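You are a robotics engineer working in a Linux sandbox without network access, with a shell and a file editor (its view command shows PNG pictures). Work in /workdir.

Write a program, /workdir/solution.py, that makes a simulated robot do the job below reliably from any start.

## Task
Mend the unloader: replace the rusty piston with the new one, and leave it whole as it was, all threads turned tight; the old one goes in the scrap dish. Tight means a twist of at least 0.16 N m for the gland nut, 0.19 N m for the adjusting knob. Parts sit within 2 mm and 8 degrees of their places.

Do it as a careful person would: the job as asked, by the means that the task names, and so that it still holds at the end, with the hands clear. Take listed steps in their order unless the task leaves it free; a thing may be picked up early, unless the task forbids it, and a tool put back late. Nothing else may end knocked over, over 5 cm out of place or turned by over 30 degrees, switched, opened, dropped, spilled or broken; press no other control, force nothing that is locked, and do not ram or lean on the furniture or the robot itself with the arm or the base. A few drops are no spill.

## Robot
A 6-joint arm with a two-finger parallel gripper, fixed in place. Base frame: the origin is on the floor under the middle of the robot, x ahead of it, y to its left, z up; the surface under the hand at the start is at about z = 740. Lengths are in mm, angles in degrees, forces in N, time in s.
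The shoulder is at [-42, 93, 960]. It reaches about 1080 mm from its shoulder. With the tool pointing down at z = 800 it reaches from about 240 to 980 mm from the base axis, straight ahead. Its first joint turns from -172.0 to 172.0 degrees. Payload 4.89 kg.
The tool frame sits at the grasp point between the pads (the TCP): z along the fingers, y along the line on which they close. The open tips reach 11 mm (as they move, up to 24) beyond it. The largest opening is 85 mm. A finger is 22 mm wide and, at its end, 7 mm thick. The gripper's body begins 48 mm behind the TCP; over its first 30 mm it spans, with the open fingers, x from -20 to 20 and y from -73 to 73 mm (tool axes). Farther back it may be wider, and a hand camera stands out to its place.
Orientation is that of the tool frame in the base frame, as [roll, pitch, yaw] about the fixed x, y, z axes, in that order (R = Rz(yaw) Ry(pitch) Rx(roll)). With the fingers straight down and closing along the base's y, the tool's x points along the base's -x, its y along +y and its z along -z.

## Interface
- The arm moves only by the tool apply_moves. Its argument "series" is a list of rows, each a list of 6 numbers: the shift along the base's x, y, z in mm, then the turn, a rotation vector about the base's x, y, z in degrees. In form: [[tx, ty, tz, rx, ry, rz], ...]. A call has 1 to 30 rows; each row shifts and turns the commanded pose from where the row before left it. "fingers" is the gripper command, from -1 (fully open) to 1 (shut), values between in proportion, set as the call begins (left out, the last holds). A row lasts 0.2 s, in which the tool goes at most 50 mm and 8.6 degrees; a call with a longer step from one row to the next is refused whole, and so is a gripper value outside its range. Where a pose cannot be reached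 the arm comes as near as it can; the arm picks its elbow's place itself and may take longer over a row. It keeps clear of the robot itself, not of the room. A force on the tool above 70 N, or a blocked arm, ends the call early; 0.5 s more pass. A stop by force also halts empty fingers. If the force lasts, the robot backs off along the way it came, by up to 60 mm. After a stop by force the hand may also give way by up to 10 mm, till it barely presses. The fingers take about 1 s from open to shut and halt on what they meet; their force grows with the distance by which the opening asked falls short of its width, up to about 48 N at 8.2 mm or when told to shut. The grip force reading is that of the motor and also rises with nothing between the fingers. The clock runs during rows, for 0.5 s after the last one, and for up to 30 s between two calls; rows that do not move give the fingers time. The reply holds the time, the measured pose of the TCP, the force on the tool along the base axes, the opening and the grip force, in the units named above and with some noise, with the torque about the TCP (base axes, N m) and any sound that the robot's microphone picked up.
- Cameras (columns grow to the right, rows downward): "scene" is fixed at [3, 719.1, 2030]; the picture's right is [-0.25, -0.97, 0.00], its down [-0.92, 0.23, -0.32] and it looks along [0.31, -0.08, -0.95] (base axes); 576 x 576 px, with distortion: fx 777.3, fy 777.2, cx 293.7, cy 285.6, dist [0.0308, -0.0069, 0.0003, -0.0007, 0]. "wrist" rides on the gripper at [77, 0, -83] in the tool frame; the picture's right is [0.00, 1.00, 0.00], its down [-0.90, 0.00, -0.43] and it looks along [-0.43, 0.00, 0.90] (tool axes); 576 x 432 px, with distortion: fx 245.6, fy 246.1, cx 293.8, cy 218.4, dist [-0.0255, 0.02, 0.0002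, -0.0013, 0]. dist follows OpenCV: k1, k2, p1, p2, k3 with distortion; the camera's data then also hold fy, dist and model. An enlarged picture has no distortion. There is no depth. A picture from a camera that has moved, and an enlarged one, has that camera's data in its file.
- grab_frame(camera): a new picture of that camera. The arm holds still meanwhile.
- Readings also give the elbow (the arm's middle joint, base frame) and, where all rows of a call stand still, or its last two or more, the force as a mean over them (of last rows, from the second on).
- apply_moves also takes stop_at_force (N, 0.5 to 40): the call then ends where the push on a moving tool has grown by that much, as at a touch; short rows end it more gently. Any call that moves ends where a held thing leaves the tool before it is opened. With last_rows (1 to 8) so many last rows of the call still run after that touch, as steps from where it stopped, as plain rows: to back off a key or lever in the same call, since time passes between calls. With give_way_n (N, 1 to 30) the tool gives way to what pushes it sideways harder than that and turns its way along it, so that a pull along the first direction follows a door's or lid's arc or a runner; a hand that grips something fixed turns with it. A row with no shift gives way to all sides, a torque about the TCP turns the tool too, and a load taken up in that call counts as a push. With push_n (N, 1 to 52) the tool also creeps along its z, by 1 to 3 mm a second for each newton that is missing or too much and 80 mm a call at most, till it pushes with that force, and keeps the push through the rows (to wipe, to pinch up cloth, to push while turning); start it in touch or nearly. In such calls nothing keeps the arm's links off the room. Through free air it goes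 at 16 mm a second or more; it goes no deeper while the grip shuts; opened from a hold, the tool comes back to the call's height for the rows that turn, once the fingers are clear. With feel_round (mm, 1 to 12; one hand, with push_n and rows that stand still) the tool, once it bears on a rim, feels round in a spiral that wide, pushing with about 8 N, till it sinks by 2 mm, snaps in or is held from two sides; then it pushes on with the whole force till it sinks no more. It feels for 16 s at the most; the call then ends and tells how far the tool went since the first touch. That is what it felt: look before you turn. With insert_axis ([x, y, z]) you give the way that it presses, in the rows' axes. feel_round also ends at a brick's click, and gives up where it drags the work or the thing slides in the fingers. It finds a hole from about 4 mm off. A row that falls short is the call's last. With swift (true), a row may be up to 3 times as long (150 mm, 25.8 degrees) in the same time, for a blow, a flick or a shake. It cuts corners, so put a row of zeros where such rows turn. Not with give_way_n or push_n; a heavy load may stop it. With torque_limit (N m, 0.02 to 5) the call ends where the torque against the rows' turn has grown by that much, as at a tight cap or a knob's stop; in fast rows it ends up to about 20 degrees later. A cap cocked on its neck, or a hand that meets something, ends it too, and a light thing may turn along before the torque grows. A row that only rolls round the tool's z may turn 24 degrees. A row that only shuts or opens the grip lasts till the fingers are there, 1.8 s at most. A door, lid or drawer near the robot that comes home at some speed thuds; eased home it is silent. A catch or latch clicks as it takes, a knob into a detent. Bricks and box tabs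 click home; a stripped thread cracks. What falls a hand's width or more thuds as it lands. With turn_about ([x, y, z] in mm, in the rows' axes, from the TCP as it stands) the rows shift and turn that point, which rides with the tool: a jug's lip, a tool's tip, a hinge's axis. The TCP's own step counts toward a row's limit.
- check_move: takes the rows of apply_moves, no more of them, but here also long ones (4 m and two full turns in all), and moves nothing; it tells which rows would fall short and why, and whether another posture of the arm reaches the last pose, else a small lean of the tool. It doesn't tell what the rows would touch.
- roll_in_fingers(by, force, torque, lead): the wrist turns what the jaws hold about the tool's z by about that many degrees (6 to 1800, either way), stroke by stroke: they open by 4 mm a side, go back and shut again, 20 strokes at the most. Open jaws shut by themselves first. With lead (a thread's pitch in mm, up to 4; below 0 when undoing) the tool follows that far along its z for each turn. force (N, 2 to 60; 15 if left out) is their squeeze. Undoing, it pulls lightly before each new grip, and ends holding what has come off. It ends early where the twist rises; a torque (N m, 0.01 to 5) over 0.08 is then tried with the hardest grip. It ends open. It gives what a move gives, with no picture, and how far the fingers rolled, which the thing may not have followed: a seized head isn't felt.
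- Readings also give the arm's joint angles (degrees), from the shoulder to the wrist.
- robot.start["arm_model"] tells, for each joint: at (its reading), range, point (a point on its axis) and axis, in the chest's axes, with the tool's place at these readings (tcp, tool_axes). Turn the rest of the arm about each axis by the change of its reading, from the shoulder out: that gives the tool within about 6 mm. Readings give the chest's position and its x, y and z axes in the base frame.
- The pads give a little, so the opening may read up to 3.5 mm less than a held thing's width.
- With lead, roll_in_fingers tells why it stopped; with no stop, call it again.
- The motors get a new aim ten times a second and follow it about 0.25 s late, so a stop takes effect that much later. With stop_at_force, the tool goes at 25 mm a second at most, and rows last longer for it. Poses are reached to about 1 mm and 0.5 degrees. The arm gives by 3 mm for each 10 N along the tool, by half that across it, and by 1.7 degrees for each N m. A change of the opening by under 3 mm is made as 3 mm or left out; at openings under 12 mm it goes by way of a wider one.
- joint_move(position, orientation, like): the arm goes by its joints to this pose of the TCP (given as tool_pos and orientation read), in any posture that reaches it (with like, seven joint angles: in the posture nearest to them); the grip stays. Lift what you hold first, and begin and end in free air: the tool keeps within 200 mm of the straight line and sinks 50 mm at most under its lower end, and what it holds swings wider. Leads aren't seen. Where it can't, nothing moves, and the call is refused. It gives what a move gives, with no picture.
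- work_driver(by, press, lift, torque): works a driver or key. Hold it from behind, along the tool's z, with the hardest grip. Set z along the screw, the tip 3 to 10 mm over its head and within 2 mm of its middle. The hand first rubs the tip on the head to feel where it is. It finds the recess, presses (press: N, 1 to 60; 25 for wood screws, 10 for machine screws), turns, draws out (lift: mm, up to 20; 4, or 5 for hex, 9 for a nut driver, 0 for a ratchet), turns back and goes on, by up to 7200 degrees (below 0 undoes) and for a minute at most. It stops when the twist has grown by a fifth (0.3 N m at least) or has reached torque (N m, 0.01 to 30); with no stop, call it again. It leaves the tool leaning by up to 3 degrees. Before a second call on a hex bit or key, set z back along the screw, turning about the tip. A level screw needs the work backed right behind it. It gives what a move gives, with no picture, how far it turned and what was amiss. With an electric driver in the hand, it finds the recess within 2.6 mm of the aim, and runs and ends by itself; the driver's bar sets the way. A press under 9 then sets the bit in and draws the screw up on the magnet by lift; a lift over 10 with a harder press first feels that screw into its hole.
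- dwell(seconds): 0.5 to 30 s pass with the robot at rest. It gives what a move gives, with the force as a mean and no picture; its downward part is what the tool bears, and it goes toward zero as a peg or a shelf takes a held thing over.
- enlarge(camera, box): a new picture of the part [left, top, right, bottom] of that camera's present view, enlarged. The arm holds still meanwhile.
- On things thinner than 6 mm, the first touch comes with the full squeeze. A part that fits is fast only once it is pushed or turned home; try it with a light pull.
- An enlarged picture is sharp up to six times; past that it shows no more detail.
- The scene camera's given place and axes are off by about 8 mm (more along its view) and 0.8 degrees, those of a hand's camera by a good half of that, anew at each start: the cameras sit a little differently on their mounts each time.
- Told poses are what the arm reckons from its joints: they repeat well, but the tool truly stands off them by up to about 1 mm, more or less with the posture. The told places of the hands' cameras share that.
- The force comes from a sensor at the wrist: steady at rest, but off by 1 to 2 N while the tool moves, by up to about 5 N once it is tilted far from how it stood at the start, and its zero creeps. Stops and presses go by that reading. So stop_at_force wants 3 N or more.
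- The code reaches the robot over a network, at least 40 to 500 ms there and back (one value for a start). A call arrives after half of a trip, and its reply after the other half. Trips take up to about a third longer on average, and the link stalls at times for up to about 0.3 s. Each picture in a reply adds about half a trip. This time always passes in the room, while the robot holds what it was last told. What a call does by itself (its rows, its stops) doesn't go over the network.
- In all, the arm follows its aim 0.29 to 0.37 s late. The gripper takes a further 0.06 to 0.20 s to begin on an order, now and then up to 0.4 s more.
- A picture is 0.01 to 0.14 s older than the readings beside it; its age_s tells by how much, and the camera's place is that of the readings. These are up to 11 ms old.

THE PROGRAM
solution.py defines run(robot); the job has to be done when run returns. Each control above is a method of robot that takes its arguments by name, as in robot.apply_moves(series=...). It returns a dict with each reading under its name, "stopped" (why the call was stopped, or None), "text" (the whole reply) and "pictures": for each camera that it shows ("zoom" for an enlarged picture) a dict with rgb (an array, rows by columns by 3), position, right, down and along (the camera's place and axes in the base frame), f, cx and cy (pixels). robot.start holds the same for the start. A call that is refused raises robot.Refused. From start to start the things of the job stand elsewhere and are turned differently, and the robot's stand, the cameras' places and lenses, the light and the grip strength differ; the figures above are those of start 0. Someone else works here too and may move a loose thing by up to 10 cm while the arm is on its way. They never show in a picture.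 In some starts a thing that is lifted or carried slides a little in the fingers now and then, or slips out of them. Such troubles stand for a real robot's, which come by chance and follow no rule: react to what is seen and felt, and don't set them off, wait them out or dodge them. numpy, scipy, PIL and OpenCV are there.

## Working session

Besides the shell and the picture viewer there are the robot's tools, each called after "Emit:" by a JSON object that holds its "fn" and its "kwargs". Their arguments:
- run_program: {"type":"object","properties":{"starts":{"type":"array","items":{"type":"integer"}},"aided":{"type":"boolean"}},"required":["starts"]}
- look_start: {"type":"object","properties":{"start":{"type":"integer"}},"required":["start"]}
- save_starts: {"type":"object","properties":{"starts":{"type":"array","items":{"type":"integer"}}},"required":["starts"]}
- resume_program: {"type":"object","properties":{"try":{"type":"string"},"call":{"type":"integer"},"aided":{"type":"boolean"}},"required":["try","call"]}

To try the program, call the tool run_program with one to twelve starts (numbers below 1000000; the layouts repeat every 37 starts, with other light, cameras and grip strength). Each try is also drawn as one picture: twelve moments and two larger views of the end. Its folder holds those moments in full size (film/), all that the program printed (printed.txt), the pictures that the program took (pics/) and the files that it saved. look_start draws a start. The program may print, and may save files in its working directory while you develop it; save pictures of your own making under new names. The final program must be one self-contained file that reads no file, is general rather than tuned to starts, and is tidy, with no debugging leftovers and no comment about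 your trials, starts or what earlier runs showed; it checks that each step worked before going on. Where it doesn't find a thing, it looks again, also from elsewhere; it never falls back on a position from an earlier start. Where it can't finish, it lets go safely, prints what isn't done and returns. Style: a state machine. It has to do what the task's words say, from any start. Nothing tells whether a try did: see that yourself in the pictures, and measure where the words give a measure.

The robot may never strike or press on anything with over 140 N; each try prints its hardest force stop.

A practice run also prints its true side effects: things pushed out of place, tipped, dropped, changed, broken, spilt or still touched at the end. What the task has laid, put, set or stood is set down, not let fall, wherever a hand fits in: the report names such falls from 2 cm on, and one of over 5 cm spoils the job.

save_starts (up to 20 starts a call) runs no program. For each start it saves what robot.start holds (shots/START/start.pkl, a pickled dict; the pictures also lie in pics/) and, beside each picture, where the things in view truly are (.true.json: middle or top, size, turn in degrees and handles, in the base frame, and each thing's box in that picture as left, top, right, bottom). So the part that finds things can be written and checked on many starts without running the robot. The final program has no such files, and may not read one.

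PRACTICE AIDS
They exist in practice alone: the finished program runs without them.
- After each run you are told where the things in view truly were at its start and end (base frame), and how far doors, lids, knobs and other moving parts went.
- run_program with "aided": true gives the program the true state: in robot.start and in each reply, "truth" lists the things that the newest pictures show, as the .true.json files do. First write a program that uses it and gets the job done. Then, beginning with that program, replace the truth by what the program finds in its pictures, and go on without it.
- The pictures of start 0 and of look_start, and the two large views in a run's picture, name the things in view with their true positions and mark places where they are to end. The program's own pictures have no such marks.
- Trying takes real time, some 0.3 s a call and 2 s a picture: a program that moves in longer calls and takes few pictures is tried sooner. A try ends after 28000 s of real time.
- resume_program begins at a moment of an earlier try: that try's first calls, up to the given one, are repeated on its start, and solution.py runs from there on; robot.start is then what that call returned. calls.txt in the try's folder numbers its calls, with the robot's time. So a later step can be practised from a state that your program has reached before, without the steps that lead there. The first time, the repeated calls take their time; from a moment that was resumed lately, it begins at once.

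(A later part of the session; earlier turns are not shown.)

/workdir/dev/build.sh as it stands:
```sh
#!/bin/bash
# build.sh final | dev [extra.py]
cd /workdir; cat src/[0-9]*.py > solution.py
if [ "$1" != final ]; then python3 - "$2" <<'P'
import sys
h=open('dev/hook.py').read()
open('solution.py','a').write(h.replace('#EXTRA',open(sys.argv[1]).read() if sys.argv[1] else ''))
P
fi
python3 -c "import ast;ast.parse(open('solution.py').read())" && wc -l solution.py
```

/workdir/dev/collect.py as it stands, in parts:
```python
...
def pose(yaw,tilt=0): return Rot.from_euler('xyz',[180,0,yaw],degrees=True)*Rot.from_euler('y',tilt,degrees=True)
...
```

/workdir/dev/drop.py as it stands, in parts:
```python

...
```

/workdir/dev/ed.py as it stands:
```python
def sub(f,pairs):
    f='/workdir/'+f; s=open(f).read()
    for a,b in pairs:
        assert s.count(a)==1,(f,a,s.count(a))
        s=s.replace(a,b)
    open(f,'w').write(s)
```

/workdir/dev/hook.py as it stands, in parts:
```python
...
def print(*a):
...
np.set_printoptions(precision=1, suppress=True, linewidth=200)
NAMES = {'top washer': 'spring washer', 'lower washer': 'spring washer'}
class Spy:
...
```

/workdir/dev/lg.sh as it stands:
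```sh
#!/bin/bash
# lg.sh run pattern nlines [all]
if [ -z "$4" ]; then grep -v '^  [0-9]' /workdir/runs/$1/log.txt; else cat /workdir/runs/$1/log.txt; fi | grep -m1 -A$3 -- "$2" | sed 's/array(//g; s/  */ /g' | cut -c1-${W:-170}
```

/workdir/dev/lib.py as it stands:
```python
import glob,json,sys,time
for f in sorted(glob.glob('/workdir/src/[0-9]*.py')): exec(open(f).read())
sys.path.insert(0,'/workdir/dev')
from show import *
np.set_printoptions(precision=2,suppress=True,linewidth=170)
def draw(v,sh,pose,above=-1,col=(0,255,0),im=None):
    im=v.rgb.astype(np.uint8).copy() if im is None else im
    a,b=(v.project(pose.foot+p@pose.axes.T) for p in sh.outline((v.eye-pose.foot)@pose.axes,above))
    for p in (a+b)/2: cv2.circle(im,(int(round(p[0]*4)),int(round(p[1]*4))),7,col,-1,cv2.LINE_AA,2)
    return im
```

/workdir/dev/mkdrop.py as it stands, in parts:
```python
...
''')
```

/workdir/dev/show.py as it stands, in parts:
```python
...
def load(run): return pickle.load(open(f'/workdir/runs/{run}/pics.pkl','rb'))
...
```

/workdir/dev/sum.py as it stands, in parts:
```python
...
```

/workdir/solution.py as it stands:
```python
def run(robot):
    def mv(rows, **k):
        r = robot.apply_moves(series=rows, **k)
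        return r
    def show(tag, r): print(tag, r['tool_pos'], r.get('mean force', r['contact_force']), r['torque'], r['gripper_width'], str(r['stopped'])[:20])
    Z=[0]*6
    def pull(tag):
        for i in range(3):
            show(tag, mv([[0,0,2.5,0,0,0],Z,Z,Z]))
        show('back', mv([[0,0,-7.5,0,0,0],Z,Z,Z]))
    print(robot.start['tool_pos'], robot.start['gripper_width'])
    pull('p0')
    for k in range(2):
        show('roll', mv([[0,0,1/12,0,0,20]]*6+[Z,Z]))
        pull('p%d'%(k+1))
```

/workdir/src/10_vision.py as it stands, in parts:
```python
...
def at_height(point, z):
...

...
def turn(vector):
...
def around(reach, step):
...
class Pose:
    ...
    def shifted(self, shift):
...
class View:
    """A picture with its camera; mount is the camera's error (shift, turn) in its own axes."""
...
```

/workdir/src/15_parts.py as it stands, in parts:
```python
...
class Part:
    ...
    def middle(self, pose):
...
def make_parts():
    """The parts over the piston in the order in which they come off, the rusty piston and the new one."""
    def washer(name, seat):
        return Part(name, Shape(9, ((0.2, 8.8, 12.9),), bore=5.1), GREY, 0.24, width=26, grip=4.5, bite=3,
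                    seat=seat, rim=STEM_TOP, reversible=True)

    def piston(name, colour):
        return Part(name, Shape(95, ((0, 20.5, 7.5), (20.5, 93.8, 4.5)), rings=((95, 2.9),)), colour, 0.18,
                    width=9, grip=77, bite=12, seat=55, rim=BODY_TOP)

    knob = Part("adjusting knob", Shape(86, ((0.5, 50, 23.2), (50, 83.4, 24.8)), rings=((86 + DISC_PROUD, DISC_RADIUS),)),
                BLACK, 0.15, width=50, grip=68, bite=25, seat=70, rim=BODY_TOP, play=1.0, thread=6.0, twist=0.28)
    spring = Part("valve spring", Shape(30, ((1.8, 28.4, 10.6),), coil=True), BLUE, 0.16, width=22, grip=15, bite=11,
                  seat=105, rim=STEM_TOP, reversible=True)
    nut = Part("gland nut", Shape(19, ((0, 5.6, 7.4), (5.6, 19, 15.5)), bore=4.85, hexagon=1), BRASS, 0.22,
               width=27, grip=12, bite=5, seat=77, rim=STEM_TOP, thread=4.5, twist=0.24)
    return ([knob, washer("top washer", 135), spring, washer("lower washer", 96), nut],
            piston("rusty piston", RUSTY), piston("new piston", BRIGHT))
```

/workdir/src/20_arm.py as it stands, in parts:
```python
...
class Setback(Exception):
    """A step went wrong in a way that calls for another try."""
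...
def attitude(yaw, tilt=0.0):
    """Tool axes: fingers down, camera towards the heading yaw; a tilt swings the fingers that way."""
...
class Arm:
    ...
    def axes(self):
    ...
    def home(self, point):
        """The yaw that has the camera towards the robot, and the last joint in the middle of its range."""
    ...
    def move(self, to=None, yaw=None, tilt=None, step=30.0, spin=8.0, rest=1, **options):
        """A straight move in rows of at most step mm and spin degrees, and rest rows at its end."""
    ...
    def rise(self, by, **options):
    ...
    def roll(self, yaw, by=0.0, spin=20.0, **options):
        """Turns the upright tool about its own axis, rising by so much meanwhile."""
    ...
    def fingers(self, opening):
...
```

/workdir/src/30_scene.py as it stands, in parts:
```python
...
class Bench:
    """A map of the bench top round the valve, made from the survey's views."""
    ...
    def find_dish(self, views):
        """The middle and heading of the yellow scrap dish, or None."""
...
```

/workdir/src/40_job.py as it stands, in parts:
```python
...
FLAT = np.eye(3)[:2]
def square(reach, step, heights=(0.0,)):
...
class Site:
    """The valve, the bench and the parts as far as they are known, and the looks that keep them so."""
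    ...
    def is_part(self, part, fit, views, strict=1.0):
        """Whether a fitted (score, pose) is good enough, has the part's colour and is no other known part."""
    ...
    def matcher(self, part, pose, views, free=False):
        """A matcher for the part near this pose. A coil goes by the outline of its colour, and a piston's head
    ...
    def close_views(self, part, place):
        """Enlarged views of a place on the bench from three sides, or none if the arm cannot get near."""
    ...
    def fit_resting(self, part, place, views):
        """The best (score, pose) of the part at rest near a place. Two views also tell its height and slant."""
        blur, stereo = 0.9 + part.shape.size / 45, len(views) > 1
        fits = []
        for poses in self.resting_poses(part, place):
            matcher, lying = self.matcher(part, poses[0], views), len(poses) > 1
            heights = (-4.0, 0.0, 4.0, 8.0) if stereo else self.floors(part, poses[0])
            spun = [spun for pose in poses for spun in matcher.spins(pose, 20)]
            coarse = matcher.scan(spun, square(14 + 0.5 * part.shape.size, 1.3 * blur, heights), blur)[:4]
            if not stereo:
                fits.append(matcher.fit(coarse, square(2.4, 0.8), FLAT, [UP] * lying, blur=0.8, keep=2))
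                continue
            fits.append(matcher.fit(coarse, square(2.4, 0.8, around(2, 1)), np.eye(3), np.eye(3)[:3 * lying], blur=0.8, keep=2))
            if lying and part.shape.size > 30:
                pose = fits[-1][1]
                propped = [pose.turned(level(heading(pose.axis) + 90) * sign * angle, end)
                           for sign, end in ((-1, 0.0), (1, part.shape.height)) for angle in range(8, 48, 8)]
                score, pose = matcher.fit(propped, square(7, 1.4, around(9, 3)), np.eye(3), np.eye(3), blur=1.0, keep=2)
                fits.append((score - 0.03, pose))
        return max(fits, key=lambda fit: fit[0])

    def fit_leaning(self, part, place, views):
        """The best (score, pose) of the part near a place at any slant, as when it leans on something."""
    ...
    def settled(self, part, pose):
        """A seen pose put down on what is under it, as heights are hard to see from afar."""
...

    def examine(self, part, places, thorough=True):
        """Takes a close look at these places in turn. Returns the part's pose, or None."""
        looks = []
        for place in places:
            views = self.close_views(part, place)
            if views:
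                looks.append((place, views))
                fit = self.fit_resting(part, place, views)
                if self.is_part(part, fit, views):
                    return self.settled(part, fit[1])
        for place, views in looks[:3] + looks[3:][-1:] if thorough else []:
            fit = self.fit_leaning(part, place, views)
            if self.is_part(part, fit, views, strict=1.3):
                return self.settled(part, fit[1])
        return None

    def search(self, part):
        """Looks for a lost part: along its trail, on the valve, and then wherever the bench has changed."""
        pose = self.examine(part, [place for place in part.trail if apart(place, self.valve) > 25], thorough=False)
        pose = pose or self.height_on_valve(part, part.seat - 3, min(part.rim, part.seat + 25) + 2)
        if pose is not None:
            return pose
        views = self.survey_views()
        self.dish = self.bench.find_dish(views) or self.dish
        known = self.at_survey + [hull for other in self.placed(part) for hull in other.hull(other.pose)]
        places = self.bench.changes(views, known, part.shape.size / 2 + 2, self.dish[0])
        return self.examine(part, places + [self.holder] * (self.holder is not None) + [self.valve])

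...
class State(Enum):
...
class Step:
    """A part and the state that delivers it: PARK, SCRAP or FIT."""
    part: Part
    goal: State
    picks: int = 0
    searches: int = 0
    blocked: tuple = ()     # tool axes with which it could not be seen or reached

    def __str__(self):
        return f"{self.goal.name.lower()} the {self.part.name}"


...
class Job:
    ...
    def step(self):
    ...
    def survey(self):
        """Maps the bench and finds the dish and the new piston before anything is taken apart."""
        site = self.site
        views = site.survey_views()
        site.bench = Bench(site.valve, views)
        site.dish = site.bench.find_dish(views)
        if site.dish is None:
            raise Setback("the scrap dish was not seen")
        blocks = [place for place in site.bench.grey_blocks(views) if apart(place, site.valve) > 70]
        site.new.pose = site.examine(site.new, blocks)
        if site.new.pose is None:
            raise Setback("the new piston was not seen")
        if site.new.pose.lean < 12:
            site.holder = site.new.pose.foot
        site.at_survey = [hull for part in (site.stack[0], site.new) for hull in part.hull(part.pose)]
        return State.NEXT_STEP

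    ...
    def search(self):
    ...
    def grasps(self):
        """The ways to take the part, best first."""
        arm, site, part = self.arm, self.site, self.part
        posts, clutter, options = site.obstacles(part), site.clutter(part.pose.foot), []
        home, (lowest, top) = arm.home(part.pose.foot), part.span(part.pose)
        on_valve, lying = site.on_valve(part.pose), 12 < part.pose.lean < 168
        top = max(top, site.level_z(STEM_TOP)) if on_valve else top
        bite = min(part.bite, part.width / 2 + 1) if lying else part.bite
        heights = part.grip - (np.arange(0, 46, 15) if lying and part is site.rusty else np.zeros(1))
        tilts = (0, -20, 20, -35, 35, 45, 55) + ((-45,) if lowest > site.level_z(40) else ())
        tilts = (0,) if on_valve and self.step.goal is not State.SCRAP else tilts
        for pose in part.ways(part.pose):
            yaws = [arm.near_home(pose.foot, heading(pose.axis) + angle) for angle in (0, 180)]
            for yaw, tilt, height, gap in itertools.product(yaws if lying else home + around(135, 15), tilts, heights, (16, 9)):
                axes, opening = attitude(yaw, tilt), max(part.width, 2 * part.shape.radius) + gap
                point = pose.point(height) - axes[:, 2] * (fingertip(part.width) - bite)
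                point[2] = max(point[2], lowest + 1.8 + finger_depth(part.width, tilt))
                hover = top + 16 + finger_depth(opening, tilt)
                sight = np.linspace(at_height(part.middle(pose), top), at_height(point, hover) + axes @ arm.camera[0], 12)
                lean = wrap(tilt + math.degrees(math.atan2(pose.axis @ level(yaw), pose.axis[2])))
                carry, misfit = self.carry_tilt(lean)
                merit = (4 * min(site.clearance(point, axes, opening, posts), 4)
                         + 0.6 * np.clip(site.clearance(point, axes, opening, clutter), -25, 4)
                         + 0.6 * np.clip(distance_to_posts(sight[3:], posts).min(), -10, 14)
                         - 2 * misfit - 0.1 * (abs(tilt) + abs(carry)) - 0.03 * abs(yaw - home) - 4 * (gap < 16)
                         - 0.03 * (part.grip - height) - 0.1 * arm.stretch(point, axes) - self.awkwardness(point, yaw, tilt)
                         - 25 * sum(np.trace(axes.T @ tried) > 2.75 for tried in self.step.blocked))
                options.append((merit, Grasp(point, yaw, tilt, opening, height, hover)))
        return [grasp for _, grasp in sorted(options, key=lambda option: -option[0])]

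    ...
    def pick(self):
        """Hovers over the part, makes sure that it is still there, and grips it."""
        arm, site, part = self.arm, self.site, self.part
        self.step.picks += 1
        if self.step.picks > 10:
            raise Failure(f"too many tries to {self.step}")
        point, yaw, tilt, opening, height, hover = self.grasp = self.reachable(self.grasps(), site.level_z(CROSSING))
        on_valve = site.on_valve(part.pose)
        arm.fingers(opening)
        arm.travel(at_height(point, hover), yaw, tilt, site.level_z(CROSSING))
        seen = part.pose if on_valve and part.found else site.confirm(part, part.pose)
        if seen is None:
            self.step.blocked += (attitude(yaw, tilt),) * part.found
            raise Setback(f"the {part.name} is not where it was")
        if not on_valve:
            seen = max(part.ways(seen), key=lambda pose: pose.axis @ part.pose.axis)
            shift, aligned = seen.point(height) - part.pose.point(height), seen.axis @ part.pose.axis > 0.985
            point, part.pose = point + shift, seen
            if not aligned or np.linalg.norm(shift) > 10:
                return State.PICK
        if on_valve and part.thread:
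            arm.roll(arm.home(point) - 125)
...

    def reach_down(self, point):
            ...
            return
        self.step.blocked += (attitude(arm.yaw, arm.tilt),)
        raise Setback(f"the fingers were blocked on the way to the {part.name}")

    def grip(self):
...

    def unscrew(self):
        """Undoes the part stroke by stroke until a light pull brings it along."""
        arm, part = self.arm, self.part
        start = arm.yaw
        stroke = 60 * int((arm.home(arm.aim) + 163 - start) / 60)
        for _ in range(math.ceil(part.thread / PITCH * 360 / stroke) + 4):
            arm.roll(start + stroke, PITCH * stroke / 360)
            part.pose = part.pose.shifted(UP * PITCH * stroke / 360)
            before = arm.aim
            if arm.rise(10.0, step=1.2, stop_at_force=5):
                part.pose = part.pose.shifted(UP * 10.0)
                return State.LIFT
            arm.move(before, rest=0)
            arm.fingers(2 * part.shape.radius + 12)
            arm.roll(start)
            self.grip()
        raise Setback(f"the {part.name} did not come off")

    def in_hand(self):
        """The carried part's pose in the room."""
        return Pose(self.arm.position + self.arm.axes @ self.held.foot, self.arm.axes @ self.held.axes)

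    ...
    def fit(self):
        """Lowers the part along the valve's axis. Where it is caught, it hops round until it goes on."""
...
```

```bash
cd /workdir && cat > /tmp/e.py <<'E'
exec(open('dev/ed.py').read())
s=open('src/40_job.py').read()
a=s.index('    def unscrew(self):'); b=s.index('    def in_hand(self):')
s=s[:a]+'''    def unscrew(self):
        """Undoes the part stroke by stroke under a light pull, until a firmer pull brings it along."""
        arm, part = self.arm, self.part
        start = arm.yaw
        stroke = 60 * int((arm.home(arm.aim) + 163 - start) / 60)
        lead = PITCH * stroke / 360
        for _ in range(math.ceil(part.thread / lead) + 4):
            slack = arm.aim + UP * lead
            arm.rise(2.5, rest=0)
            arm.roll(start + stroke, lead)
            if arm.rise(7.5, step=1.2, stop_at_force=5):
                part.pose = part.pose.shifted(UP * (lead + 10))
                return State.LIFT
            part.pose = part.pose.shifted(UP * lead)
            arm.move(slack, rest=0)
            arm.fingers(2 * part.shape.radius + 12)
            arm.roll(start)
            self.grip()
        raise Setback(f"the {part.name} did not come off")

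'''+s[b:]
open('src/40_job.py','w').write(s)
sub('src/40_job.py',[
("    blocked: tuple = ()     # tool axes with which it could not be seen or reached","    failed: tuple = ()      # grasps with which the part could not be seen or reached"),
("""                         - 25 * sum(np.trace(axes.T @ tried) > 2.75 for tried in self.step.blocked))""",
"""                         - sum(20 * (np.trace(axes.T @ attitude(tried.yaw, tried.tilt)) > 2.75) + 12 * (tried.height == height)
                               for tried in self.step.failed))"""),
("self.step.blocked += (attitude(yaw, tilt),) * part.found","self.step.failed += (self.grasp,) * part.found"),
("self.step.blocked += (attitude(arm.yaw, arm.tilt),)","self.step.failed += (self.grasp,)"),
])
E
python3 /tmp/e.py
cat > dev/offline.py <<'E'
exec(open('/workdir/dev/lib.py').read())
NAMES = {'top washer': 'spring washer', 'lower washer': 'spring washer'}
def site_of(run):
    P=load(run); s=Site(None)
    sv=[(m,p) for m,p in P if m['tag'].startswith('SURVEY')]
    s.valve=sv[0][0]['valve']
    V=lambda m,p: View(list(p.values())[0],m['mount'])
    views=[V(*x) for x in sv[:4]]
    s.bench=Bench(s.valve,views); s.dish=s.bench.find_dish(views)
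    t=[t for m,_ in sv for t in m['truth'] if t['name']=='new piston'][0]
    s.holder=at_height(t['centre'],s.valve[2]+3)
    return s,{m['n']:(m,V(m,p)) for m,p in P}
def truth(m,part,near):
    c=[t for t in m['truth'] if t['name']==NAMES.get(part.name,part.name)]
    return min(c,key=lambda t:np.linalg.norm(np.array(t['centre'])-near)) if c else None
def rep(tag,part,fit,m,t0):
    mid=part.middle(fit[1]); t=truth(m,part,mid)
    print(tag,f'{fit[0]:.2f} lean={fit[1].lean:.0f}',(mid-t['centre'],t['tilt']) if t else mid,f'{time.time()-t0:.1f}s')
E
cat > /tmp/t.py <<'E'
exec(open('/workdir/dev/offline.py').read())
for run,cases in (('023_start4',(('rusty',280,(615,-488)),('rusty',297,(587,-494)),('new',396,(595,-595)),('new',411,(626,-607)))),('023_start17',(('rusty',289,(502,-416)),('rusty',318,(494,-438))))):
    s,D=site_of(run)
    for nm,n,pl in cases:
        part=getattr(s,nm); views=[D[k][1] for k in (n-4,n-2,n)]; place=np.array([*pl,s.valve[2]])
        t0=time.time(); rep(f'{run} {n} rest',part,s.fit_resting(part,place,views),D[n][0],t0)
        t0=time.time(); rep(f'{run} {n} lean',part,s.fit_leaning(part,place,views),D[n][0],t0)
E
python3 /tmp/t.py
```

```text
023_start4 280 rest 0.35 lean=95 (array([ -0.29,  -3.34, -18.07]), 75) 7.5s
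023_start4 280 lean 0.40 lean=74 (array([ 0.23, -0.74, -1.37]), 75) 27.9s
023_start4 297 rest 0.39 lean=75 (array([ 0.36, -0.75, -0.66]), 75) 6.9s
023_start4 297 lean 0.42 lean=75 (array([ 0.38, -0.74, -0.68]), 75) 23.7s
023_start4 396 rest 0.27 lean=0 (array([15.99, -6.18, -3.82]), 23) 8.1s
023_start4 396 lean 0.32 lean=23 (array([-0.86, -0.83, -0.05]), 23) 31.5s
023_start4 411 rest 0.17 lean=94 (array([ 55.95,   3.74, -53.98]), 23) 8.6s
023_start4 411 lean 0.18 lean=32 (array([ 4.98, -3.8 ,  5.19]), 23) 30.9s
023_start17 289 rest 0.38 lean=91 (array([-0.32, -0.04, -0.49]), 92) 7.9s
023_start17 289 lean 0.39 lean=91 (array([-0.33,  0.  , -0.5 ]), 92) 27.7s
023_start17 318 rest 0.38 lean=92 (array([ 0.36,  0.91, -0.43]), 92) 8.1s
023_start17 318 lean 0.38 lean=92 (array([ 0.38,  0.9 , -0.54]), 92) 28.2s
```

```bash
cd /workdir && cat > /tmp/e.py <<'E'
exec(open('dev/ed.py').read())
s=open('src/40_job.py').read()
a=s.index('            if not stereo:\n                fits.append('); b=s.index('        return max(fits, key=lambda fit: fit[0])')
s=s[:a]+'''            if stereo:
                freedom = square(2.4, 0.8, around(2, 1)), np.eye(3), np.eye(3)[:3 * lying]
            else:
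                freedom = square(2.4, 0.8), FLAT, [UP] * lying
            fits.append(matcher.fit(coarse, *freedom, blur=0.8, keep=2))
'''+s[b:]
a=s.index('    def examine(self'); b=s.index('    def search(self, part):')
s=s[:a]+'''    def examine(self, part, places, thorough=True):
        """Takes a close look at these places in turn. Returns the part's pose, or None.
        A long part that seems to stand or lie flat may be propped up instead, which is checked."""
        looks = []
        for place in places:
            views = self.close_views(part, place)
            if not views:
                continue
            looks.append((place, views))
            score, pose = self.fit_resting(part, place, views)
            if self.is_part(part, (score, pose), views):
                if part.shape.size > 30:
                    other = self.fit_leaning(part, part.middle(pose), views)
                    pose = other[1] if other[0] > score + 0.02 else pose
                return self.settled(part, pose)
        for place, views in looks[:3] + looks[3:][-2:] if thorough else []:
            fit = self.fit_leaning(part, place, views)
            if self.is_part(part, fit, views, strict=1.3):
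                return self.settled(part, fit[1])
        return None

'''+s[b:]
open('src/40_job.py','w').write(s)
E
python3 /tmp/e.py; python3 dev/mkdrop.py 4 0.55; bash dev/build.sh dev dev/drop.py
```

```text
1702 solution.py
```

Emit:
{"fn": "run_program", "kwargs": {"starts": [0,2,3,5,6,7,18,19], "aided": true}}

```text
start 0: the program ran to its end; ended at 668 s after 298 calls; force stops 0; side effects: none; picture: runs/025_start0/film.png
truly, at the start (base frame, mm): new piston middle [495.0, 595.0, 790.0], turned -90.0 degrees; adjusting knob middle [455.0, 730.0, 853.0], turned -90.0 degrees; scrap top [304.0, 699.0, 744.0], turned 103.0 degrees; swivel castor middle [389.0, 386.0, 790.0], turned -90.0 degrees; green nozzle middle [341.0, 389.0, 757.0], turned -90.0 degrees; yellow nozzle middle [341.0, 343.0, 757.0], turned -90.0 degrees; height spacer middle [389.0, 343.0, 764.0], turned -90.0 degrees; quick coupler middle [389.0, 297.0, 775.0], turned -90.0 degrees; jet strainer middle [341.0, 297.0, 756.0], turned -90.0 degrees; quick coupler middle [389.0, 251.0, 775.0], turned -90.0 degrees; jet strainer middle [341.0, 251.0, 756.0], turned -90.0 degrees; scrap dish middle [304.0, 699.0, 752.0], turned 103.0 degrees
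truly, at the end (base frame, mm): new piston middle [495.0, 595.0, 790.0], turned -90.0 degrees; spring washer middle [455.0, 730.0, 841.0], turned -90.0 degrees; valve spring middle [455.0, 730.0, 860.0], turned -90.0 degrees; spring washer middle [455.0, 730.0, 880.0], turned -90.0 degrees; gland nut middle [455.0, 730.0, 827.0], turned -90.0 degrees; adjusting knob middle [374.0, 543.0, 765.0], turned 150.0 degrees; rusty piston middle [455.0, 730.0, 842.0], turned -90.0 degrees; scrap top [304.0, 699.0, 744.0], turned 103.0 degrees; swivel castor middle [389.0, 386.0, 790.0], turned -90.0 degrees; green nozzle middle [341.0, 389.0, 757.0], turned -90.0 degrees; height spacer middle [389.0, 343.0, 764.0], turned -90.0 degrees; yellow nozzle middle [341.0, 343.0, 757.0], turned -90.0 degrees; quick coupler middle [389.0, 297.0, 775.0], turned -90.0 degrees; scrap dish middle [304.0, 699.0, 752.0], turned 103.0 degrees; jet strainer middle [341.0, 297.0, 756.0], turned -90.0 degrees; quick coupler middle [389.0, 251.0, 775.0], turned -90.0 degrees
Cannot go on: too many tries to park the adjusting knob.
Not done: park the adjusting knob; park the top washer; park the valve spring; park the lo

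start 2: the program ran to its end; ended at 1270 s after 627 calls; force stops 0; side effects: none; picture: runs/025_start2/film.png
truly, at the start (base frame, mm): new piston middle [495.0, 595.0, 790.0], turned -90.0 degrees; adjusting knob middle [455.0, 730.0, 853.0], turned -90.0 degrees; scrap top [474.0, 496.0, 744.0], turned -149.0 degrees; swivel castor middle [389.0, 386.0, 790.0], turned -90.0 degrees; height spacer middle [389.0, 343.0, 764.0], turned -90.0 degrees; quick coupler middle [389.0, 297.0, 775.0], turned -90.0 degrees; green nozzle middle [341.0, 389.0, 757.0], turned -90.0 degrees; yellow nozzle middle [341.0, 343.0, 757.0], turned -90.0 degrees; quick coupler middle [389.0, 251.0, 775.0], turned -90.0 degrees; jet strainer middle [341.0, 297.0, 756.0], turned -90.0 degrees; scrap dish middle [474.0, 496.0, 752.0], turned -149.0 degrees; jet strainer middle [341.0, 251.0, 756.0], turned -90.0 degrees; spray bar middle [522.0, 195.0, 777.0], turned -90.0 degrees
truly, at the end (base frame, mm): adjusting knob middle [455.0, 730.0, 853.0], turned 46.0 degrees; rusty piston middle [473.0, 494.0, 750.0], turned -68.0 degrees; scrap top [474.0, 496.0, 744.0], turned -149.0 degrees; swivel castor middle [389.0, 386.0, 790.0], turned -90.0 degrees; scrap dish middle [474.0, 496.0, 752.0], turned -149.0 degrees; height spacer middle [389.0, 343.0, 764.0], turned -90.0 degrees; green nozzle middle [341.0, 389.0, 757.0], turned -90.0 degrees; quick coupler middle [389.0, 297.0, 775.0], turned -90.0 degrees; yellow nozzle middle [341.0, 343.0, 757.0], turned -90.0 degrees; quick coupler middle [389.0, 251.0, 775.0], turned -90.0 degrees; jet strainer middle [341.0, 297.0, 756.0], turned -90.0 degrees; jet strainer middle [341.0, 251.0, 756.0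], turned -90.0 degrees; spray bar middle [522.0, 195.0, 777.0], turned -90.0 degrees; broom leaflet middle [704.0, 195.0, 873.0], turned -90.0 degrees
The unloader is mended.

start 3: the program ran to its end; ended at 1284 s after 619 calls; force stops 0; side effects: none; picture: runs/025_start3/film.png
truly, at the start (base frame, mm): new piston middle [545.0, -545.0, 790.0], turned 180.0 degrees; adjusting knob middle [680.0, -505.0, 853.0], turned 180.0 degrees; scrap top [480.0, -403.0, 744.0], turned 175.0 degrees; swivel castor middle [336.0, -439.0, 790.0], turned -180.0 degrees; green nozzle middle [339.0, -391.0, 757.0], turned -180.0 degrees; yellow nozzle middle [293.0, -391.0, 757.0], turned -180.0 degrees; jet strainer middle [247.0, -391.0, 756.0], turned 180.0 degrees; quick coupler middle [247.0, -439.0, 775.0], turned -180.0 degrees; height spacer middle [293.0, -439.0, 764.0], turned -180.0 degrees; scrap dish middle [480.0, -403.0, 752.0], turned 175.0 degrees; jet strainer middle [201.0, -391.0, 756.0], turned 180.0 degrees; quick coupler middle [201.0, -439.0, 775.0], turned 180.0 degrees
truly, at the end (base frame, mm): adjusting knob middle [680.0, -505.0, 853.0], turned -131.0 degrees; rusty piston middle [477.0, -402.0, 750.0], turned -93.0 degrees; scrap top [480.0, -403.0, 744.0], turned 175.0 degrees; swivel castor middle [336.0, -439.0, 790.0], turned -180.0 degrees; scrap dish middle [480.0, -403.0, 752.0], turned 175.0 degrees; green nozzle middle [339.0, -391.0, 757.0], turned -180.0 degrees; height spacer middle [293.0, -439.0, 764.0], turned -180.0 degrees; yellow nozzle middle [293.0, -391.0, 757.0], turned -180.0 degrees; quick coupler middle [247.0, -439.0, 775.0], turned -180.0 degrees; jet strainer middle [247.0,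 -391.0, 756.0], turned 180.0 degrees; quick coupler middle [201.0, -439.0, 775.0], turned 180.0 degrees; valve leaflet middle [604.0, -708.0, 873.0], turned 169.0 degrees
truly, parts that move: service kit box right front ear turns from 90 (shut) to 0 (open) degrees: -0 at the start, -0 to -0 on the way, -0 at the end; service kit box right side turns from 90 (shut) to 0 (open) degrees: 0 at the start, 0 to 0 on the way, 0 at the end; service kit box right back ear turns from 90 (shut) to 0 (open) degrees: 0 at the start, 0 to 0 on the way, 0 at the end; service kit box right lid wing turns from 90 (shut) to 0 (open) degrees: 0 at the start, 0 to 0 on the way, 0 at the end
The unloader is mended.

start 5: the program ran to its end; ended at 2491 s after 1142 calls; force stops 0; side effects: ul spring on the floor; picture: runs/025_start5/film.png
truly, at the start (base frame, mm): new piston middle [495.0, -595.0, 790.0], turned 180.0 degrees; adjusting knob middle [630.0, -555.0, 853.0], turned 180.0 degrees; scrap top [442.0, -467.0, 744.0], turned -142.0 degrees; swivel castor middle [286.0, -489.0, 790.0], turned 180.0 degrees; yellow nozzle middle [243.0, -441.0, 757.0], turned 180.0 degrees; green nozzle middle [289.0, -441.0, 757.0], turned 180.0 degrees; quick coupler middle [197.0, -489.0, 775.0], turned 180.0 degrees; jet strainer middle [197.0, -441.0, 756.0], turned 180.0 degrees; height spacer middle [243.0, -489.0, 764.0], turned 180.0 degrees; quick coupler middle [151.0, -489.0, 775.0], turned 180.0 degrees; jet strainer middle [151.0, -441.0, 756.0], turned 180.0 degrees; scrap dish middle [442.0, -467.0, 752.0], turned -142.0 degrees; spray bar middle [95.0, -622.0, 777.0], turned 180.0 degrees
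truly, at the end (base frame, mm): new piston middle [630.0, -555.0, 843.0], turned -171.0 degrees; spring washer middle [630.0, -555.0, 841.0], turned 170.0 degrees; spring washer middle [718.0, -394.0, 744.0], turned -161.0 degrees; gland nut middle [630.0, -555.0, 827.0], turned 115.0 degrees; adjusting knob middle [634.0, -408.0, 783.0], turned 23.0 degrees; rusty piston middle [442.0, -470.0, 750.0], turned -49.0 degrees; scrap top [442.0, -467.0, 744.0], turned -142.0 degrees; scrap dish middle [442.0, -467.0, 752.0], turned -142.0 degrees; swivel castor middle [286.0, -489.0, 790.0], turned 180.0 degrees; green nozzle middle [289.0, -441.0, 757.0], turned 180.0 degrees; yellow nozzle middle [243.0, -441.0, 757.0], turned 180.0 degrees; height spacer middle [243.0, -489.0, 764.0], turned 180.0 degrees; quick coupler middle [197.0, -489.0, 775.0], turned 180.0 degrees; jet strainer middle [197.0, -441.0, 756.0], turned 180.0 degrees; valve leaflet middle [579.0, -770.0, 873.0], turned 170.0 degrees; quick coupler middle [151.0, -489.0, 775.0], turned 180.0 degrees
truly, parts that move: service kit box right front ear turns from 90 (shut) to 0 (open) degrees: -0 at the start, -0 to -0 on the way, -0 at the end; service kit box right side turns from 90 (shut) to 0 (open) degrees: 0 at the start, 0 to 0 on the way, 0 at the end; service kit box right lid wing turns from 90 (shut) to 0 (open) degrees: 0 at the start, 0 to 0 on the way, 0 at the end; service kit box front wall turns from 90 (shut) to 0 (open) degrees: -0 at the start, -0 to -0 on the way, -0 at the end; service kit box wall top turns from 90 (shut) to 0 (open) degrees: -0 at the start, -0 to -0 on the way, -0 at the end; service kit box inner wall turns from 90 (shut) to 0 (open) degrees: 0 at the start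, 0 to 0 on the way, 0 at the end
Cannot go on: the valve spring was not found.
Not done: fit the valve spring; fit the top washer; fit the adjusting knob.

start 6: the program ran to its end; ended at 1897 s after 795 calls; force stops 0; side effects: none; picture: runs/025_start6/film.png
truly, at the start (base frame, mm): new piston middle [495.0, -545.0, 790.0], turned 180.0 degrees; adjusting knob middle [630.0, -505.0, 853.0], turned 180.0 degrees; scrap top [495.0, -397.0, 744.0], turned -180.0 degrees; swivel castor middle [286.0, -439.0, 790.0], turned 180.0 degrees; quick coupler middle [197.0, -439.0, 775.0], turned 180.0 degrees; height spacer middle [243.0, -439.0, 764.0], turned 180.0 degrees; quick coupler middle [151.0, -439.0, 775.0], turned 180.0 degrees; yellow nozzle middle [243.0, -391.0, 757.0], turned 180.0 degrees; green nozzle middle [289.0, -391.0, 757.0], turned 180.0 degrees; jet strainer middle [197.0, -391.0, 756.0], turned 180.0 degrees; jet strainer middle [151.0, -391.0, 756.0], turned 180.0 degrees; spray bar middle [95.0, -572.0, 777.0], turned 180.0 degrees; broom leaflet middle [95.0, -754.0, 873.0], turned 180.0 degrees; scrap dish middle [495.0, -397.0, 752.0], turned -180.0 degrees
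truly, at the end (base frame, mm): adjusting knob middle [630.0, -505.0, 853.0], turned -67.0 degrees; rusty piston middle [491.0, -397.0, 750.0], turned -84.0 degrees; scrap top [495.0, -397.0, 744.0], turned -180.0 degrees; scrap dish middle [495.0, -397.0, 752.0], turned -180.0 degrees; swivel castor middle [286.0, -439.0, 790.0], turned 180.0 degrees; green nozzle middle [289.0, -391.0, 757.0], turned 180.0 degrees; height spacer middle [243.0, -439.0, 764.0], turned 180.0 degrees; yellow nozzle middle [243.0, -391.0, 757.0], turned 180.0 degrees; quick coupler middle [197.0, -439.0, 775.0], turned 180.0 degrees; quick coupler middle [151.0, -439.0, 775.0], turned 180.0 degrees
truly, parts that move: service kit box right front ear turns from 90 (shut) to 0 (open) degrees: -0 at the start, -0 to -0 on the way, -0 at the end; service kit box right side turns from 90 (shut) to 0 (open) degrees: 0 at the start, 0 to 0 on the way, 0 at the end; service kit box wall top turns from 90 (shut) to 0 (open) degrees: -0 at the start, -0 to -0 on the way, -0 at the end; service kit box front wall turns from 90 (shut) to 0 (open) degrees: -0 at the start, -0 to -0 on the way, -0 at the end; service kit box inner wall turns from 90 (shut) to 0 (open) degrees: 0 at the start, 0 to 0 on the way, 0 at the end; service kit box right lid wing turns from 90 (shut) to 0 (open) degrees: 0 at the start, 0 to 0 on the way, 0 at the end
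The unloader is mended.

start 7: the program ran to its end; ended at 2074 s after 850 calls; force stops 0; side effects: none; picture: runs/025_start7/film.png
truly, at the start (base frame, mm): new piston middle [495.0, 645.0, 790.0], turned -90.0 degrees; adjusting knob middle [455.0, 780.0, 853.0], turned -90.0 degrees; scrap top [294.0, 760.0, 744.0], turned -90.0 degrees; quick coupler middle [389.0, 301.0, 775.0], turned -90.0 degrees; quick coupler middle [389.0, 347.0, 775.0], turned -90.0 degrees; spray bar middle [522.0, 245.0, 777.0], turned -90.0 degrees; jet strainer middle [341.0, 301.0, 756.0], turned -90.0 degrees; swivel castor middle [389.0, 436.0, 790.0], turned -90.0 degrees; jet strainer middle [341.0, 347.0, 756.0], turned -90.0 degrees; height spacer middle [389.0, 393.0, 764.0], turned -90.0 degrees; yellow nozzle middle [341.0, 393.0, 757.0], turned -90.0 degrees; broom leaflet middle [704.0, 245.0, 873.0], turned -90.0 degrees; green nozzle middle [341.0, 439.0, 757.0], turned -90.0 degrees
truly, at the end (base frame, mm): adjusting knob middle [455.0, 780.0, 853.0], turned -106.0 degrees; rusty piston middle [295.0, 751.0, 750.0], turned 171.0 degrees; scrap top [294.0, 760.0, 744.0], turned -90.0 degrees; swivel castor middle [389.0, 436.0, 790.0], turned -90.0 degrees; green nozzle middle [341.0, 439.0, 757.0], turned -90.0 degrees; yellow nozzle middle [341.0, 393.0, 757.0], turned -90.0 degrees; scrap dish middle [294.0, 760.0, 752.0], turned -90.0 degrees; height spacer middle [389.0, 393.0, 764.0], turned -90.0 degrees; jet strainer middle [341.0, 347.0, 756.0], turned -90.0 degrees; quick coupler middle [389.0, 347.0, 775.0], turned -90.0 degrees
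The unloader is mended.

start 18: the program ran to its end; ended at 914 s after 377 calls; force stops 0; side effects: none; picture: runs/025_start18/film.png
truly, at the start (base frame, mm): new piston middle [495.0, 545.0, 790.0], turned -90.0 degrees; adjusting knob middle [455.0, 680.0, 853.0], turned -90.0 degrees; scrap top [319.0, 550.0, 744.0], turned -107.0 degrees
truly, at the end (base frame, mm): new piston middle [495.0, 545.0, 791.0], turned 8.0 degrees; spring washer middle [555.0, 432.0, 744.0], turned -108.0 degrees; valve spring middle [423.0, 517.0, 755.0], turned -95.0 degrees; spring washer middle [555.0, 612.0, 744.0], turned -143.0 degrees; gland nut middle [480.0, 595.0, 754.0], turned 72.0 degrees; adjusting knob middle [314.0, 720.0, 783.0], turned 45.0 degrees; rusty piston middle [455.0, 680.0, 843.0], turned -90.0 degrees; scrap top [319.0, 550.0, 744.0], turned -107.0 degrees; swivel castor middle [389.0, 336.0, 790.0], turned -90.0 degrees; scrap dish middle [319.0, 550.0, 752.0], turned -107.0 degrees; green nozzle middle [341.0, 339.0, 757.0], turned -90.0 degrees; height spacer middle [389.0, 293.0, 764.0], turned -90.0 degrees; yellow nozzle middle [341.0, 293.0, 757.0], turned -90.0 degrees; quick coupler middle [389.0, 247.0, 775.0], turned -90.0 degrees; jet strainer middle [341.0, 247.0, 756.0], turned -90.0 degrees; quick coupler middle [389.0, 201.0, 775.0], turned -90.0 degrees
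truly, parts that move: service kit box right front ear turns from 90 (shut) to 0 (open) degrees: -0 at the start, -0 to -0 on the way, -0 at the end; service kit box right side turns from 90 (shut) to 0 (open) degrees: 0 at the start, 0 to 0 on the way, 0 at the end
Cannot go on: the gland nut was not found.
Not done: park the gland nut; scrap the rusty piston; fit the new piston; fit the gland nu

start 19: the program ran to its end; ended at 1114 s after 496 calls; force stops 0; side effects: none; picture: runs/025_start19/film.png
truly, at the start (base frame, mm): new piston middle [495.0, 595.0, 790.0], turned -90.0 degrees; adjusting knob middle [455.0, 730.0, 853.0], turned -90.0 degrees; scrap top [447.0, 513.0, 744.0], turned -176.0 degrees; swivel castor middle [389.0, 386.0, 790.0], turned -90.0 degrees; green nozzle middle [341.0, 389.0, 757.0], turned -90.0 degrees; yellow nozzle middle [341.0, 343.0, 757.0], turned -90.0 degrees; height spacer middle [389.0, 343.0, 764.0], turned -90.0 degrees; quick coupler middle [389.0, 297.0, 775.0], turned -90.0 degrees; jet strainer middle [341.0, 297.0, 756.0], turned -90.0 degrees; quick coupler middle [389.0, 251.0, 775.0], turned -90.0 degrees; jet strainer middle [341.0, 251.0, 756.0], turned -90.0 degrees; scrap dish middle [447.0, 513.0, 752.0], turned -176.0 degrees
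truly, at the end (base frame, mm): new piston middle [455.0, 730.0, 843.0], turned -78.0 degrees; spring washer middle [279.0, 566.0, 744.0], turned -83.0 degrees; valve spring middle [399.0, 614.0, 755.0], turned -91.0 degrees; spring washer middle [315.0, 626.0, 744.0], turned -88.0 degrees; gland nut middle [389.0, 755.0, 754.0], turned 89.0 degrees; adjusting knob middle [315.0, 711.0, 783.0], turned 164.0 degrees; rusty piston middle [450.0, 514.0, 750.0], turned 95.0 degrees; scrap top [447.0, 513.0, 744.0], turned -176.0 degrees; swivel castor middle [389.0, 386.0, 790.0], turned -90.0 degrees; green nozzle middle [341.0, 389.0, 757.0], turned -90.0 degrees; scrap dish middle [447.0, 513.0, 752.0], turned -176.0 degrees; yellow nozzle middle [341.0, 343.0, 757.0], turned -90.0 degrees; height spacer middle [389.0, 343.0, 764.0], turned -90.0 degrees; quick coupler middle [389.0, 297.0, 775.0], turned -90.0 degrees
truly, parts that move: service kit box right front ear turns from 90 (shut) to 0 (open) degrees: -0 at the start, -0 to -0 on the way, -0 at the end; service kit box right side turns from 90 (shut) to 0 (open) degrees: 0 at the start, 0 to 0 on the way, 0 at the end; service kit box right back ear turns from 90 (shut) to 0 (open) degrees: 0 at the start, 0 to 0 on the way, 0 at the end
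Cannot go on: the gland nut was not found.
Not done: fit the gland nut; fit the lower washer; fit the valve spring; fit the top washe
```

```bash
cd /workdir; python3 dev/sum.py 025 | grep -v 'slipped out\|SOUND' | uniq -c | sed 's/^ *1 //' | cut -c1-120
```

```text
# 025_start0
   DROP park the adjusting knob GOAL [ -80.5 -188.6 209.2]
   fit calls 
# 025_start18
   DROP park the top washer LIFT [ 0.1 0. 191.7]
   DROP park the gland nut LIFT [ 0. 0.1 192.9]
      7    PRINT Setback in PICK: the arm did not get where it was sent.
   fit calls 
# 025_start19
   DROP park the top washer GOAL [-139.8 -103.8 167.3]
   DROP park the gland nut LIFT [ -0.2 0. 172. ]
   DROP scrap the rusty piston LIFT [ -4.2 -6.8 195.5]
   DROP fit the gland nut LIFT [-176.1 52.2 197.4]
      5    PRINT Setback in PICK: the fingers did not close on the gland nut.
      3    PRINT Setback in PICK: the arm did not get where it was sent.
   fit calls 11
# 025_start2
   DROP park the top washer LIFT [ -0.3 -0.1 191.6]
   DROP scrap the rusty piston LIFT [ -4.1 -7.4 195.3]
   DROP fit the new piston LIFT [ 39.9 -134.9 154. ]
   DROP fit the lower washer LIFT [ -43.8 -116.4 167.4]
   fit calls 11 7 T0.29 11 11 11 11 T0.30
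# 025_start3
   DROP park the adjusting knob LIFT [ -0.1 -0.3 202.1]
   DROP park the valve spring LIFT [ 0. 0.3 184.2]
   DROP fit the valve spring LIFT [ 87.5 172.1 165.1]
   HELD 435 valve spring moved [0. 0. 4.1] mid=[ 754.9 -417.1 792.9] lean=0 err=[-1.1 -0.1 0.9] tilt=0
   PRINT Setback in PICK: the adjusting knob is not where it was.
   fit calls 11 7 T0.25 11 11 11 7 T0.30
# 025_start5
   DROP park the adjusting knob GOAL [ 4.3 138.4 237.2]
   DROP park the top washer GOAL [ 88. 160.4 83.7]
   DROP park the lower washer LIFT [ -0.2 0.2 159.3]
   DROP park the gland nut LIFT [ 0.2 -0.1 193.6]
   HELD 327 gland nut moved [0. 0. 2.4] mid=[ 776.8 -432.2 785.7] lean=0 err=[-1.2 -1.2 1.7] tilt=0
   HELD 345 rusty piston moved [ 0. 0. -2.5] mid=[ 441.7 -467.1 811.7] lean=77 err=[-0.3 -0.1 -1.3] tilt=76
   DROP fit the gland nut GOAL [ 77.2 56.4 202.7]
   DROP fit the valve spring GOAL [ -9. 29.8 200. ]
   fit calls 11 4 7 T0.25 11 4
# 025_start6
   DROP park the adjusting knob LIFT [ 0.1 -0.2 221.1]
   DROP park the top washer LIFT [ 0. 0.1 191.7]
   DROP park the lower washer LIFT [ 0.2 0.1 192.2]
   DROP fit the new piston LIFT [-135.3 -39.3 179.6]
   DROP fit the gland nut GOAL [ 46.6 37.6 202.5]
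   DROP fit the lower washer LIFT [ -56.4 -103.3 114.1]
   DROP fit the top washer LIFT [122.8 171.5 167.9]
   PRINT Setback in FIT: the adjusting knob did not go on.
   fit calls 11 4 7 T0.27 11 11 11 80 8 T0.31
# 025_start7
   DROP park the top washer GOAL [-164.2 -212.2 140.7]
   DROP park the valve spring LIFT [ -0.2 -0. 183.5]
   DROP park the lower washer LIFT [ 0.1 0.2 182.9]
   DROP park the gland nut LIFT [ 0.5 0.3 163.3]
   DROP scrap the rusty piston GOAL [-154.8 -53.7 176.9]
   DROP fit the gland nut LIFT [ -43.6 -247.2 113.9]
   DROP fit the lower washer LIFT [ 28.1 -236.7 143.2]
   DROP fit the valve spring GOAL [-10.3 -26.5 200.2]
   PRINT Setback in PICK: the top washer is not where it was.
   DROP fit the adjusting knob LIFT [ -78.5 -176.9 152.9]
   HELD 757 adjusting knob moved [0. 0. 2.8] mid=[455.8 570.6 982.3] lean=89 err=[-0.2 -0.4 2.3] tilt=90
   fit calls 11 7 T0.27 11 4 11 11 7 T0.31
```

```bash
cd /workdir && W=140 bash dev/lg.sh 025_start0 "DROP" 24 | grep -v '^== \(SEARCH\|PICK\)\|^REST'; echo; W=140 bash dev/lg.sh 025_start18 "DROP park the gland" 30 | grep -v '^== \(SEARCH\|PICK\)\|^REST'; echo; W=140 bash dev/lg.sh 025_start19 "DROP fit the gland" 24 | grep -v '^== \(SEARCH\|PICK\)\|^REST'
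```

```text
DROP park the adjusting knob GOAL [ -80.5 -188.6 209.2]
PRINT Setback in PARK: it slipped out of the fingers.
SEE 117 adjusting knob False 0.06 mid=[403.7 550. 761.9] lean=96 err=[-77.3 96. -21.1] tilt=180
SEE 121 adjusting knob False 0.07 mid=[454.2 730.3 849.5] lean=0 err=[-26.8 276.3 66.5] tilt=180
DISH ([304.3, 698.1, 739.8]), 102) [([304.0, 699.0, 744.0], 103.0)]
CHANGES [[488.3, 452.1]), [538.3, 438.1]), [442.3, 428.1]), [444.3, 480.1]), [486.3, 400.1]), [490.3, 504.1])] truth [('adjusting knob', [48
SEE 138 adjusting knob True 0.15 mid=[481.3 453.6 782.2] lean=180 err=[ 0.3 -0.4 -0.8] tilt=180
LEAN [481.3 453.6 782.2] 52.3s
PLAN [491. 460.2 763.7] yaw-home=-11 tilt=55.0 (66, np.float64(68.0), np.float64(867.6412640127339))
SEE 142 adjusting knob True 0.21 mid=[480.5 452.8 782.8] lean=180 err=[-0.5 -1.2 -0.2] tilt=180
PLAN [478.4 450.6 762.8] yaw-home=0 tilt=55.0 (66, np.float64(68.0), np.float64(860.8712031807763))
SEE 146 adjusting knob True 0.32 mid=[480.6 453. 782.8] lean=180 err=[-0.4 -1. -0.2] tilt=180
== LIFT park the adjusting knob n=151 t=369.4
HELD 154 adjusting knob moved [0. 0. 0.] mid=[480.4 453. 993. ] lean=180 err=[-0.6 -1. -0. ] tilt=180
== PARK park the adjusting knob n=154 t=380.1
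PLAN [384.2 559.2 763.6] yaw-home=0 tilt=-35.0 ([374.3, 542.1, 739.8]),)
HELD 157 adjusting knob moved [0. 0. 0.] mid=[374.3 542.2 798.5] lean=90 err=[-0.7 0.2 -0.5] tilt=90
SEE 163 adjusting knob True 0.24 mid=[374. 544.4 764.5] lean=90 err=[-0. 1.4 -0.5] tilt=90

DROP park the gland nut LIFT [ 0. 0.1 192.9]
PRINT Setback in LIFT: it slipped out of the fingers.
SEE 234 gland nut True 0.35 mid=[453.9 679.8 831.8] lean=0 err=[-1.1 -0.2 0.8] tilt=0
PLAN [453.9 679.8 852.8] yaw-home=0 tilt=0.0 (47.0, np.float64(12.0), np.float64(928.5875))
== UNSCREW park the gland nut n=241 t=516.5
== LIFT park the gland nut n=244 t=523.8
HELD 246 gland nut moved [0. 0. 0.] mid=[454. 680. 922.4] lean=0 err=[ 0. 0. -0.6] tilt=0
== PARK park the gland nut n=246 t=528.2
PLAN [433.9 443.7 772.3] yaw-home=0 tilt=-0.0 ([434. , 443.8, 741. ]),)
PRINT Setback in PARK: it slipped out of the fingers.
SEE 258 gland nut False 0.16 mid=[477.2 584.4 753.8] lean=91 err=[ -2.8 -10.6 -0.2] tilt=90
SEE 262 gland nut False 0.09 mid=[454.1 679.6 844.9] lean=0 notruth
DISH ([318. , 547.8, 741. ]), 72) [([319.0, 550.0, 744.0], -107.0)]
CHANGES [[482. , 593.8]), [472. , 703.8]), [348. , 709.8]), [ 524. , 1063.8]), [ 452. , 1031.8]), [298. , 687.8])] truth [('gland nut', [480
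SEE 279 gland nut True 0.36 mid=[478.8 594.7 753.9] lean=90 err=[-1.2 -0.3 -0.1] tilt=90
PLAN [492.1 583. 767.1] yaw-home=-95 tilt=55.0 (47.0, np.float64(12.0), np.float64(809.392394577212))
PRINT Setback in PICK: the arm did not get where it was sent.
SEE 293 gland nut True 0.36 mid=[478.8 594.8 752.8] lean=89 err=[-1.2 -0.2 -1.2] tilt=90
PLAN [492. 583.1 767.1] yaw-home=-95 tilt=55.0 (47.0, np.float64(12.0), np.float64(809.3926976630399))
PRINT Setback in PICK: the arm did not get where it was sent.

DROP fit the gland nut LIFT [-176.1 52.2 197.4]
PRINT Setback in LIFT: it slipped out of the fingers.
SEE 343 gland nut False 0.05 mid=[289.8 798.1 749. ] lean=0 notruth
SEE 347 gland nut False 0.08 mid=[454.5 730.7 843.9] lean=0 notruth
DISH ([446. , 512.5, 740.2]), 3) [([447.0, 513.0, 744.0], -176.0)]
CHANGES [[388. , 728.5]), [468. , 496.5]), [352. , 706.5]), [472. , 756.5]), [432. , 492.5]), [464. , 532.5])] truth [('gland nut', [385.0, 
SEE 364 gland nut True 0.34 mid=[383.8 728. 754.3] lean=88 err=[-1.2 0. 0.3] tilt=90
PLAN [386.3 728.1 774.2] yaw-home=-65 tilt=0.0 (47.0, np.float64(12.0), np.float64(808.7874073230124))
SEE 368 gland nut True 0.29 mid=[387.5 728.3 755.7] lean=90 err=[2.5 0.3 1.7] tilt=90
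PLAN [385. 728.3 774.2] yaw-home=-64 tilt=0.0 (47.0, np.float64(12.0), np.float64(808.7874798390557))
SEE 372 gland nut True 0.28 mid=[387.5 728.5 755.7] lean=90 err=[2.5 0.5 1.7] tilt=90
PRINT Setback in PICK: the fingers did not close on the gland nut.
SEE 386 gland nut True 0.35 mid=[384.3 729.8 753.5] lean=90 err=[-0.7 -0.2 -0.5] tilt=90
PLAN [386.8 729.9 774.2] yaw-home=-65 tilt=0.0 (47.0, np.float64(12.0), np.float64(808.7851912300897))
```

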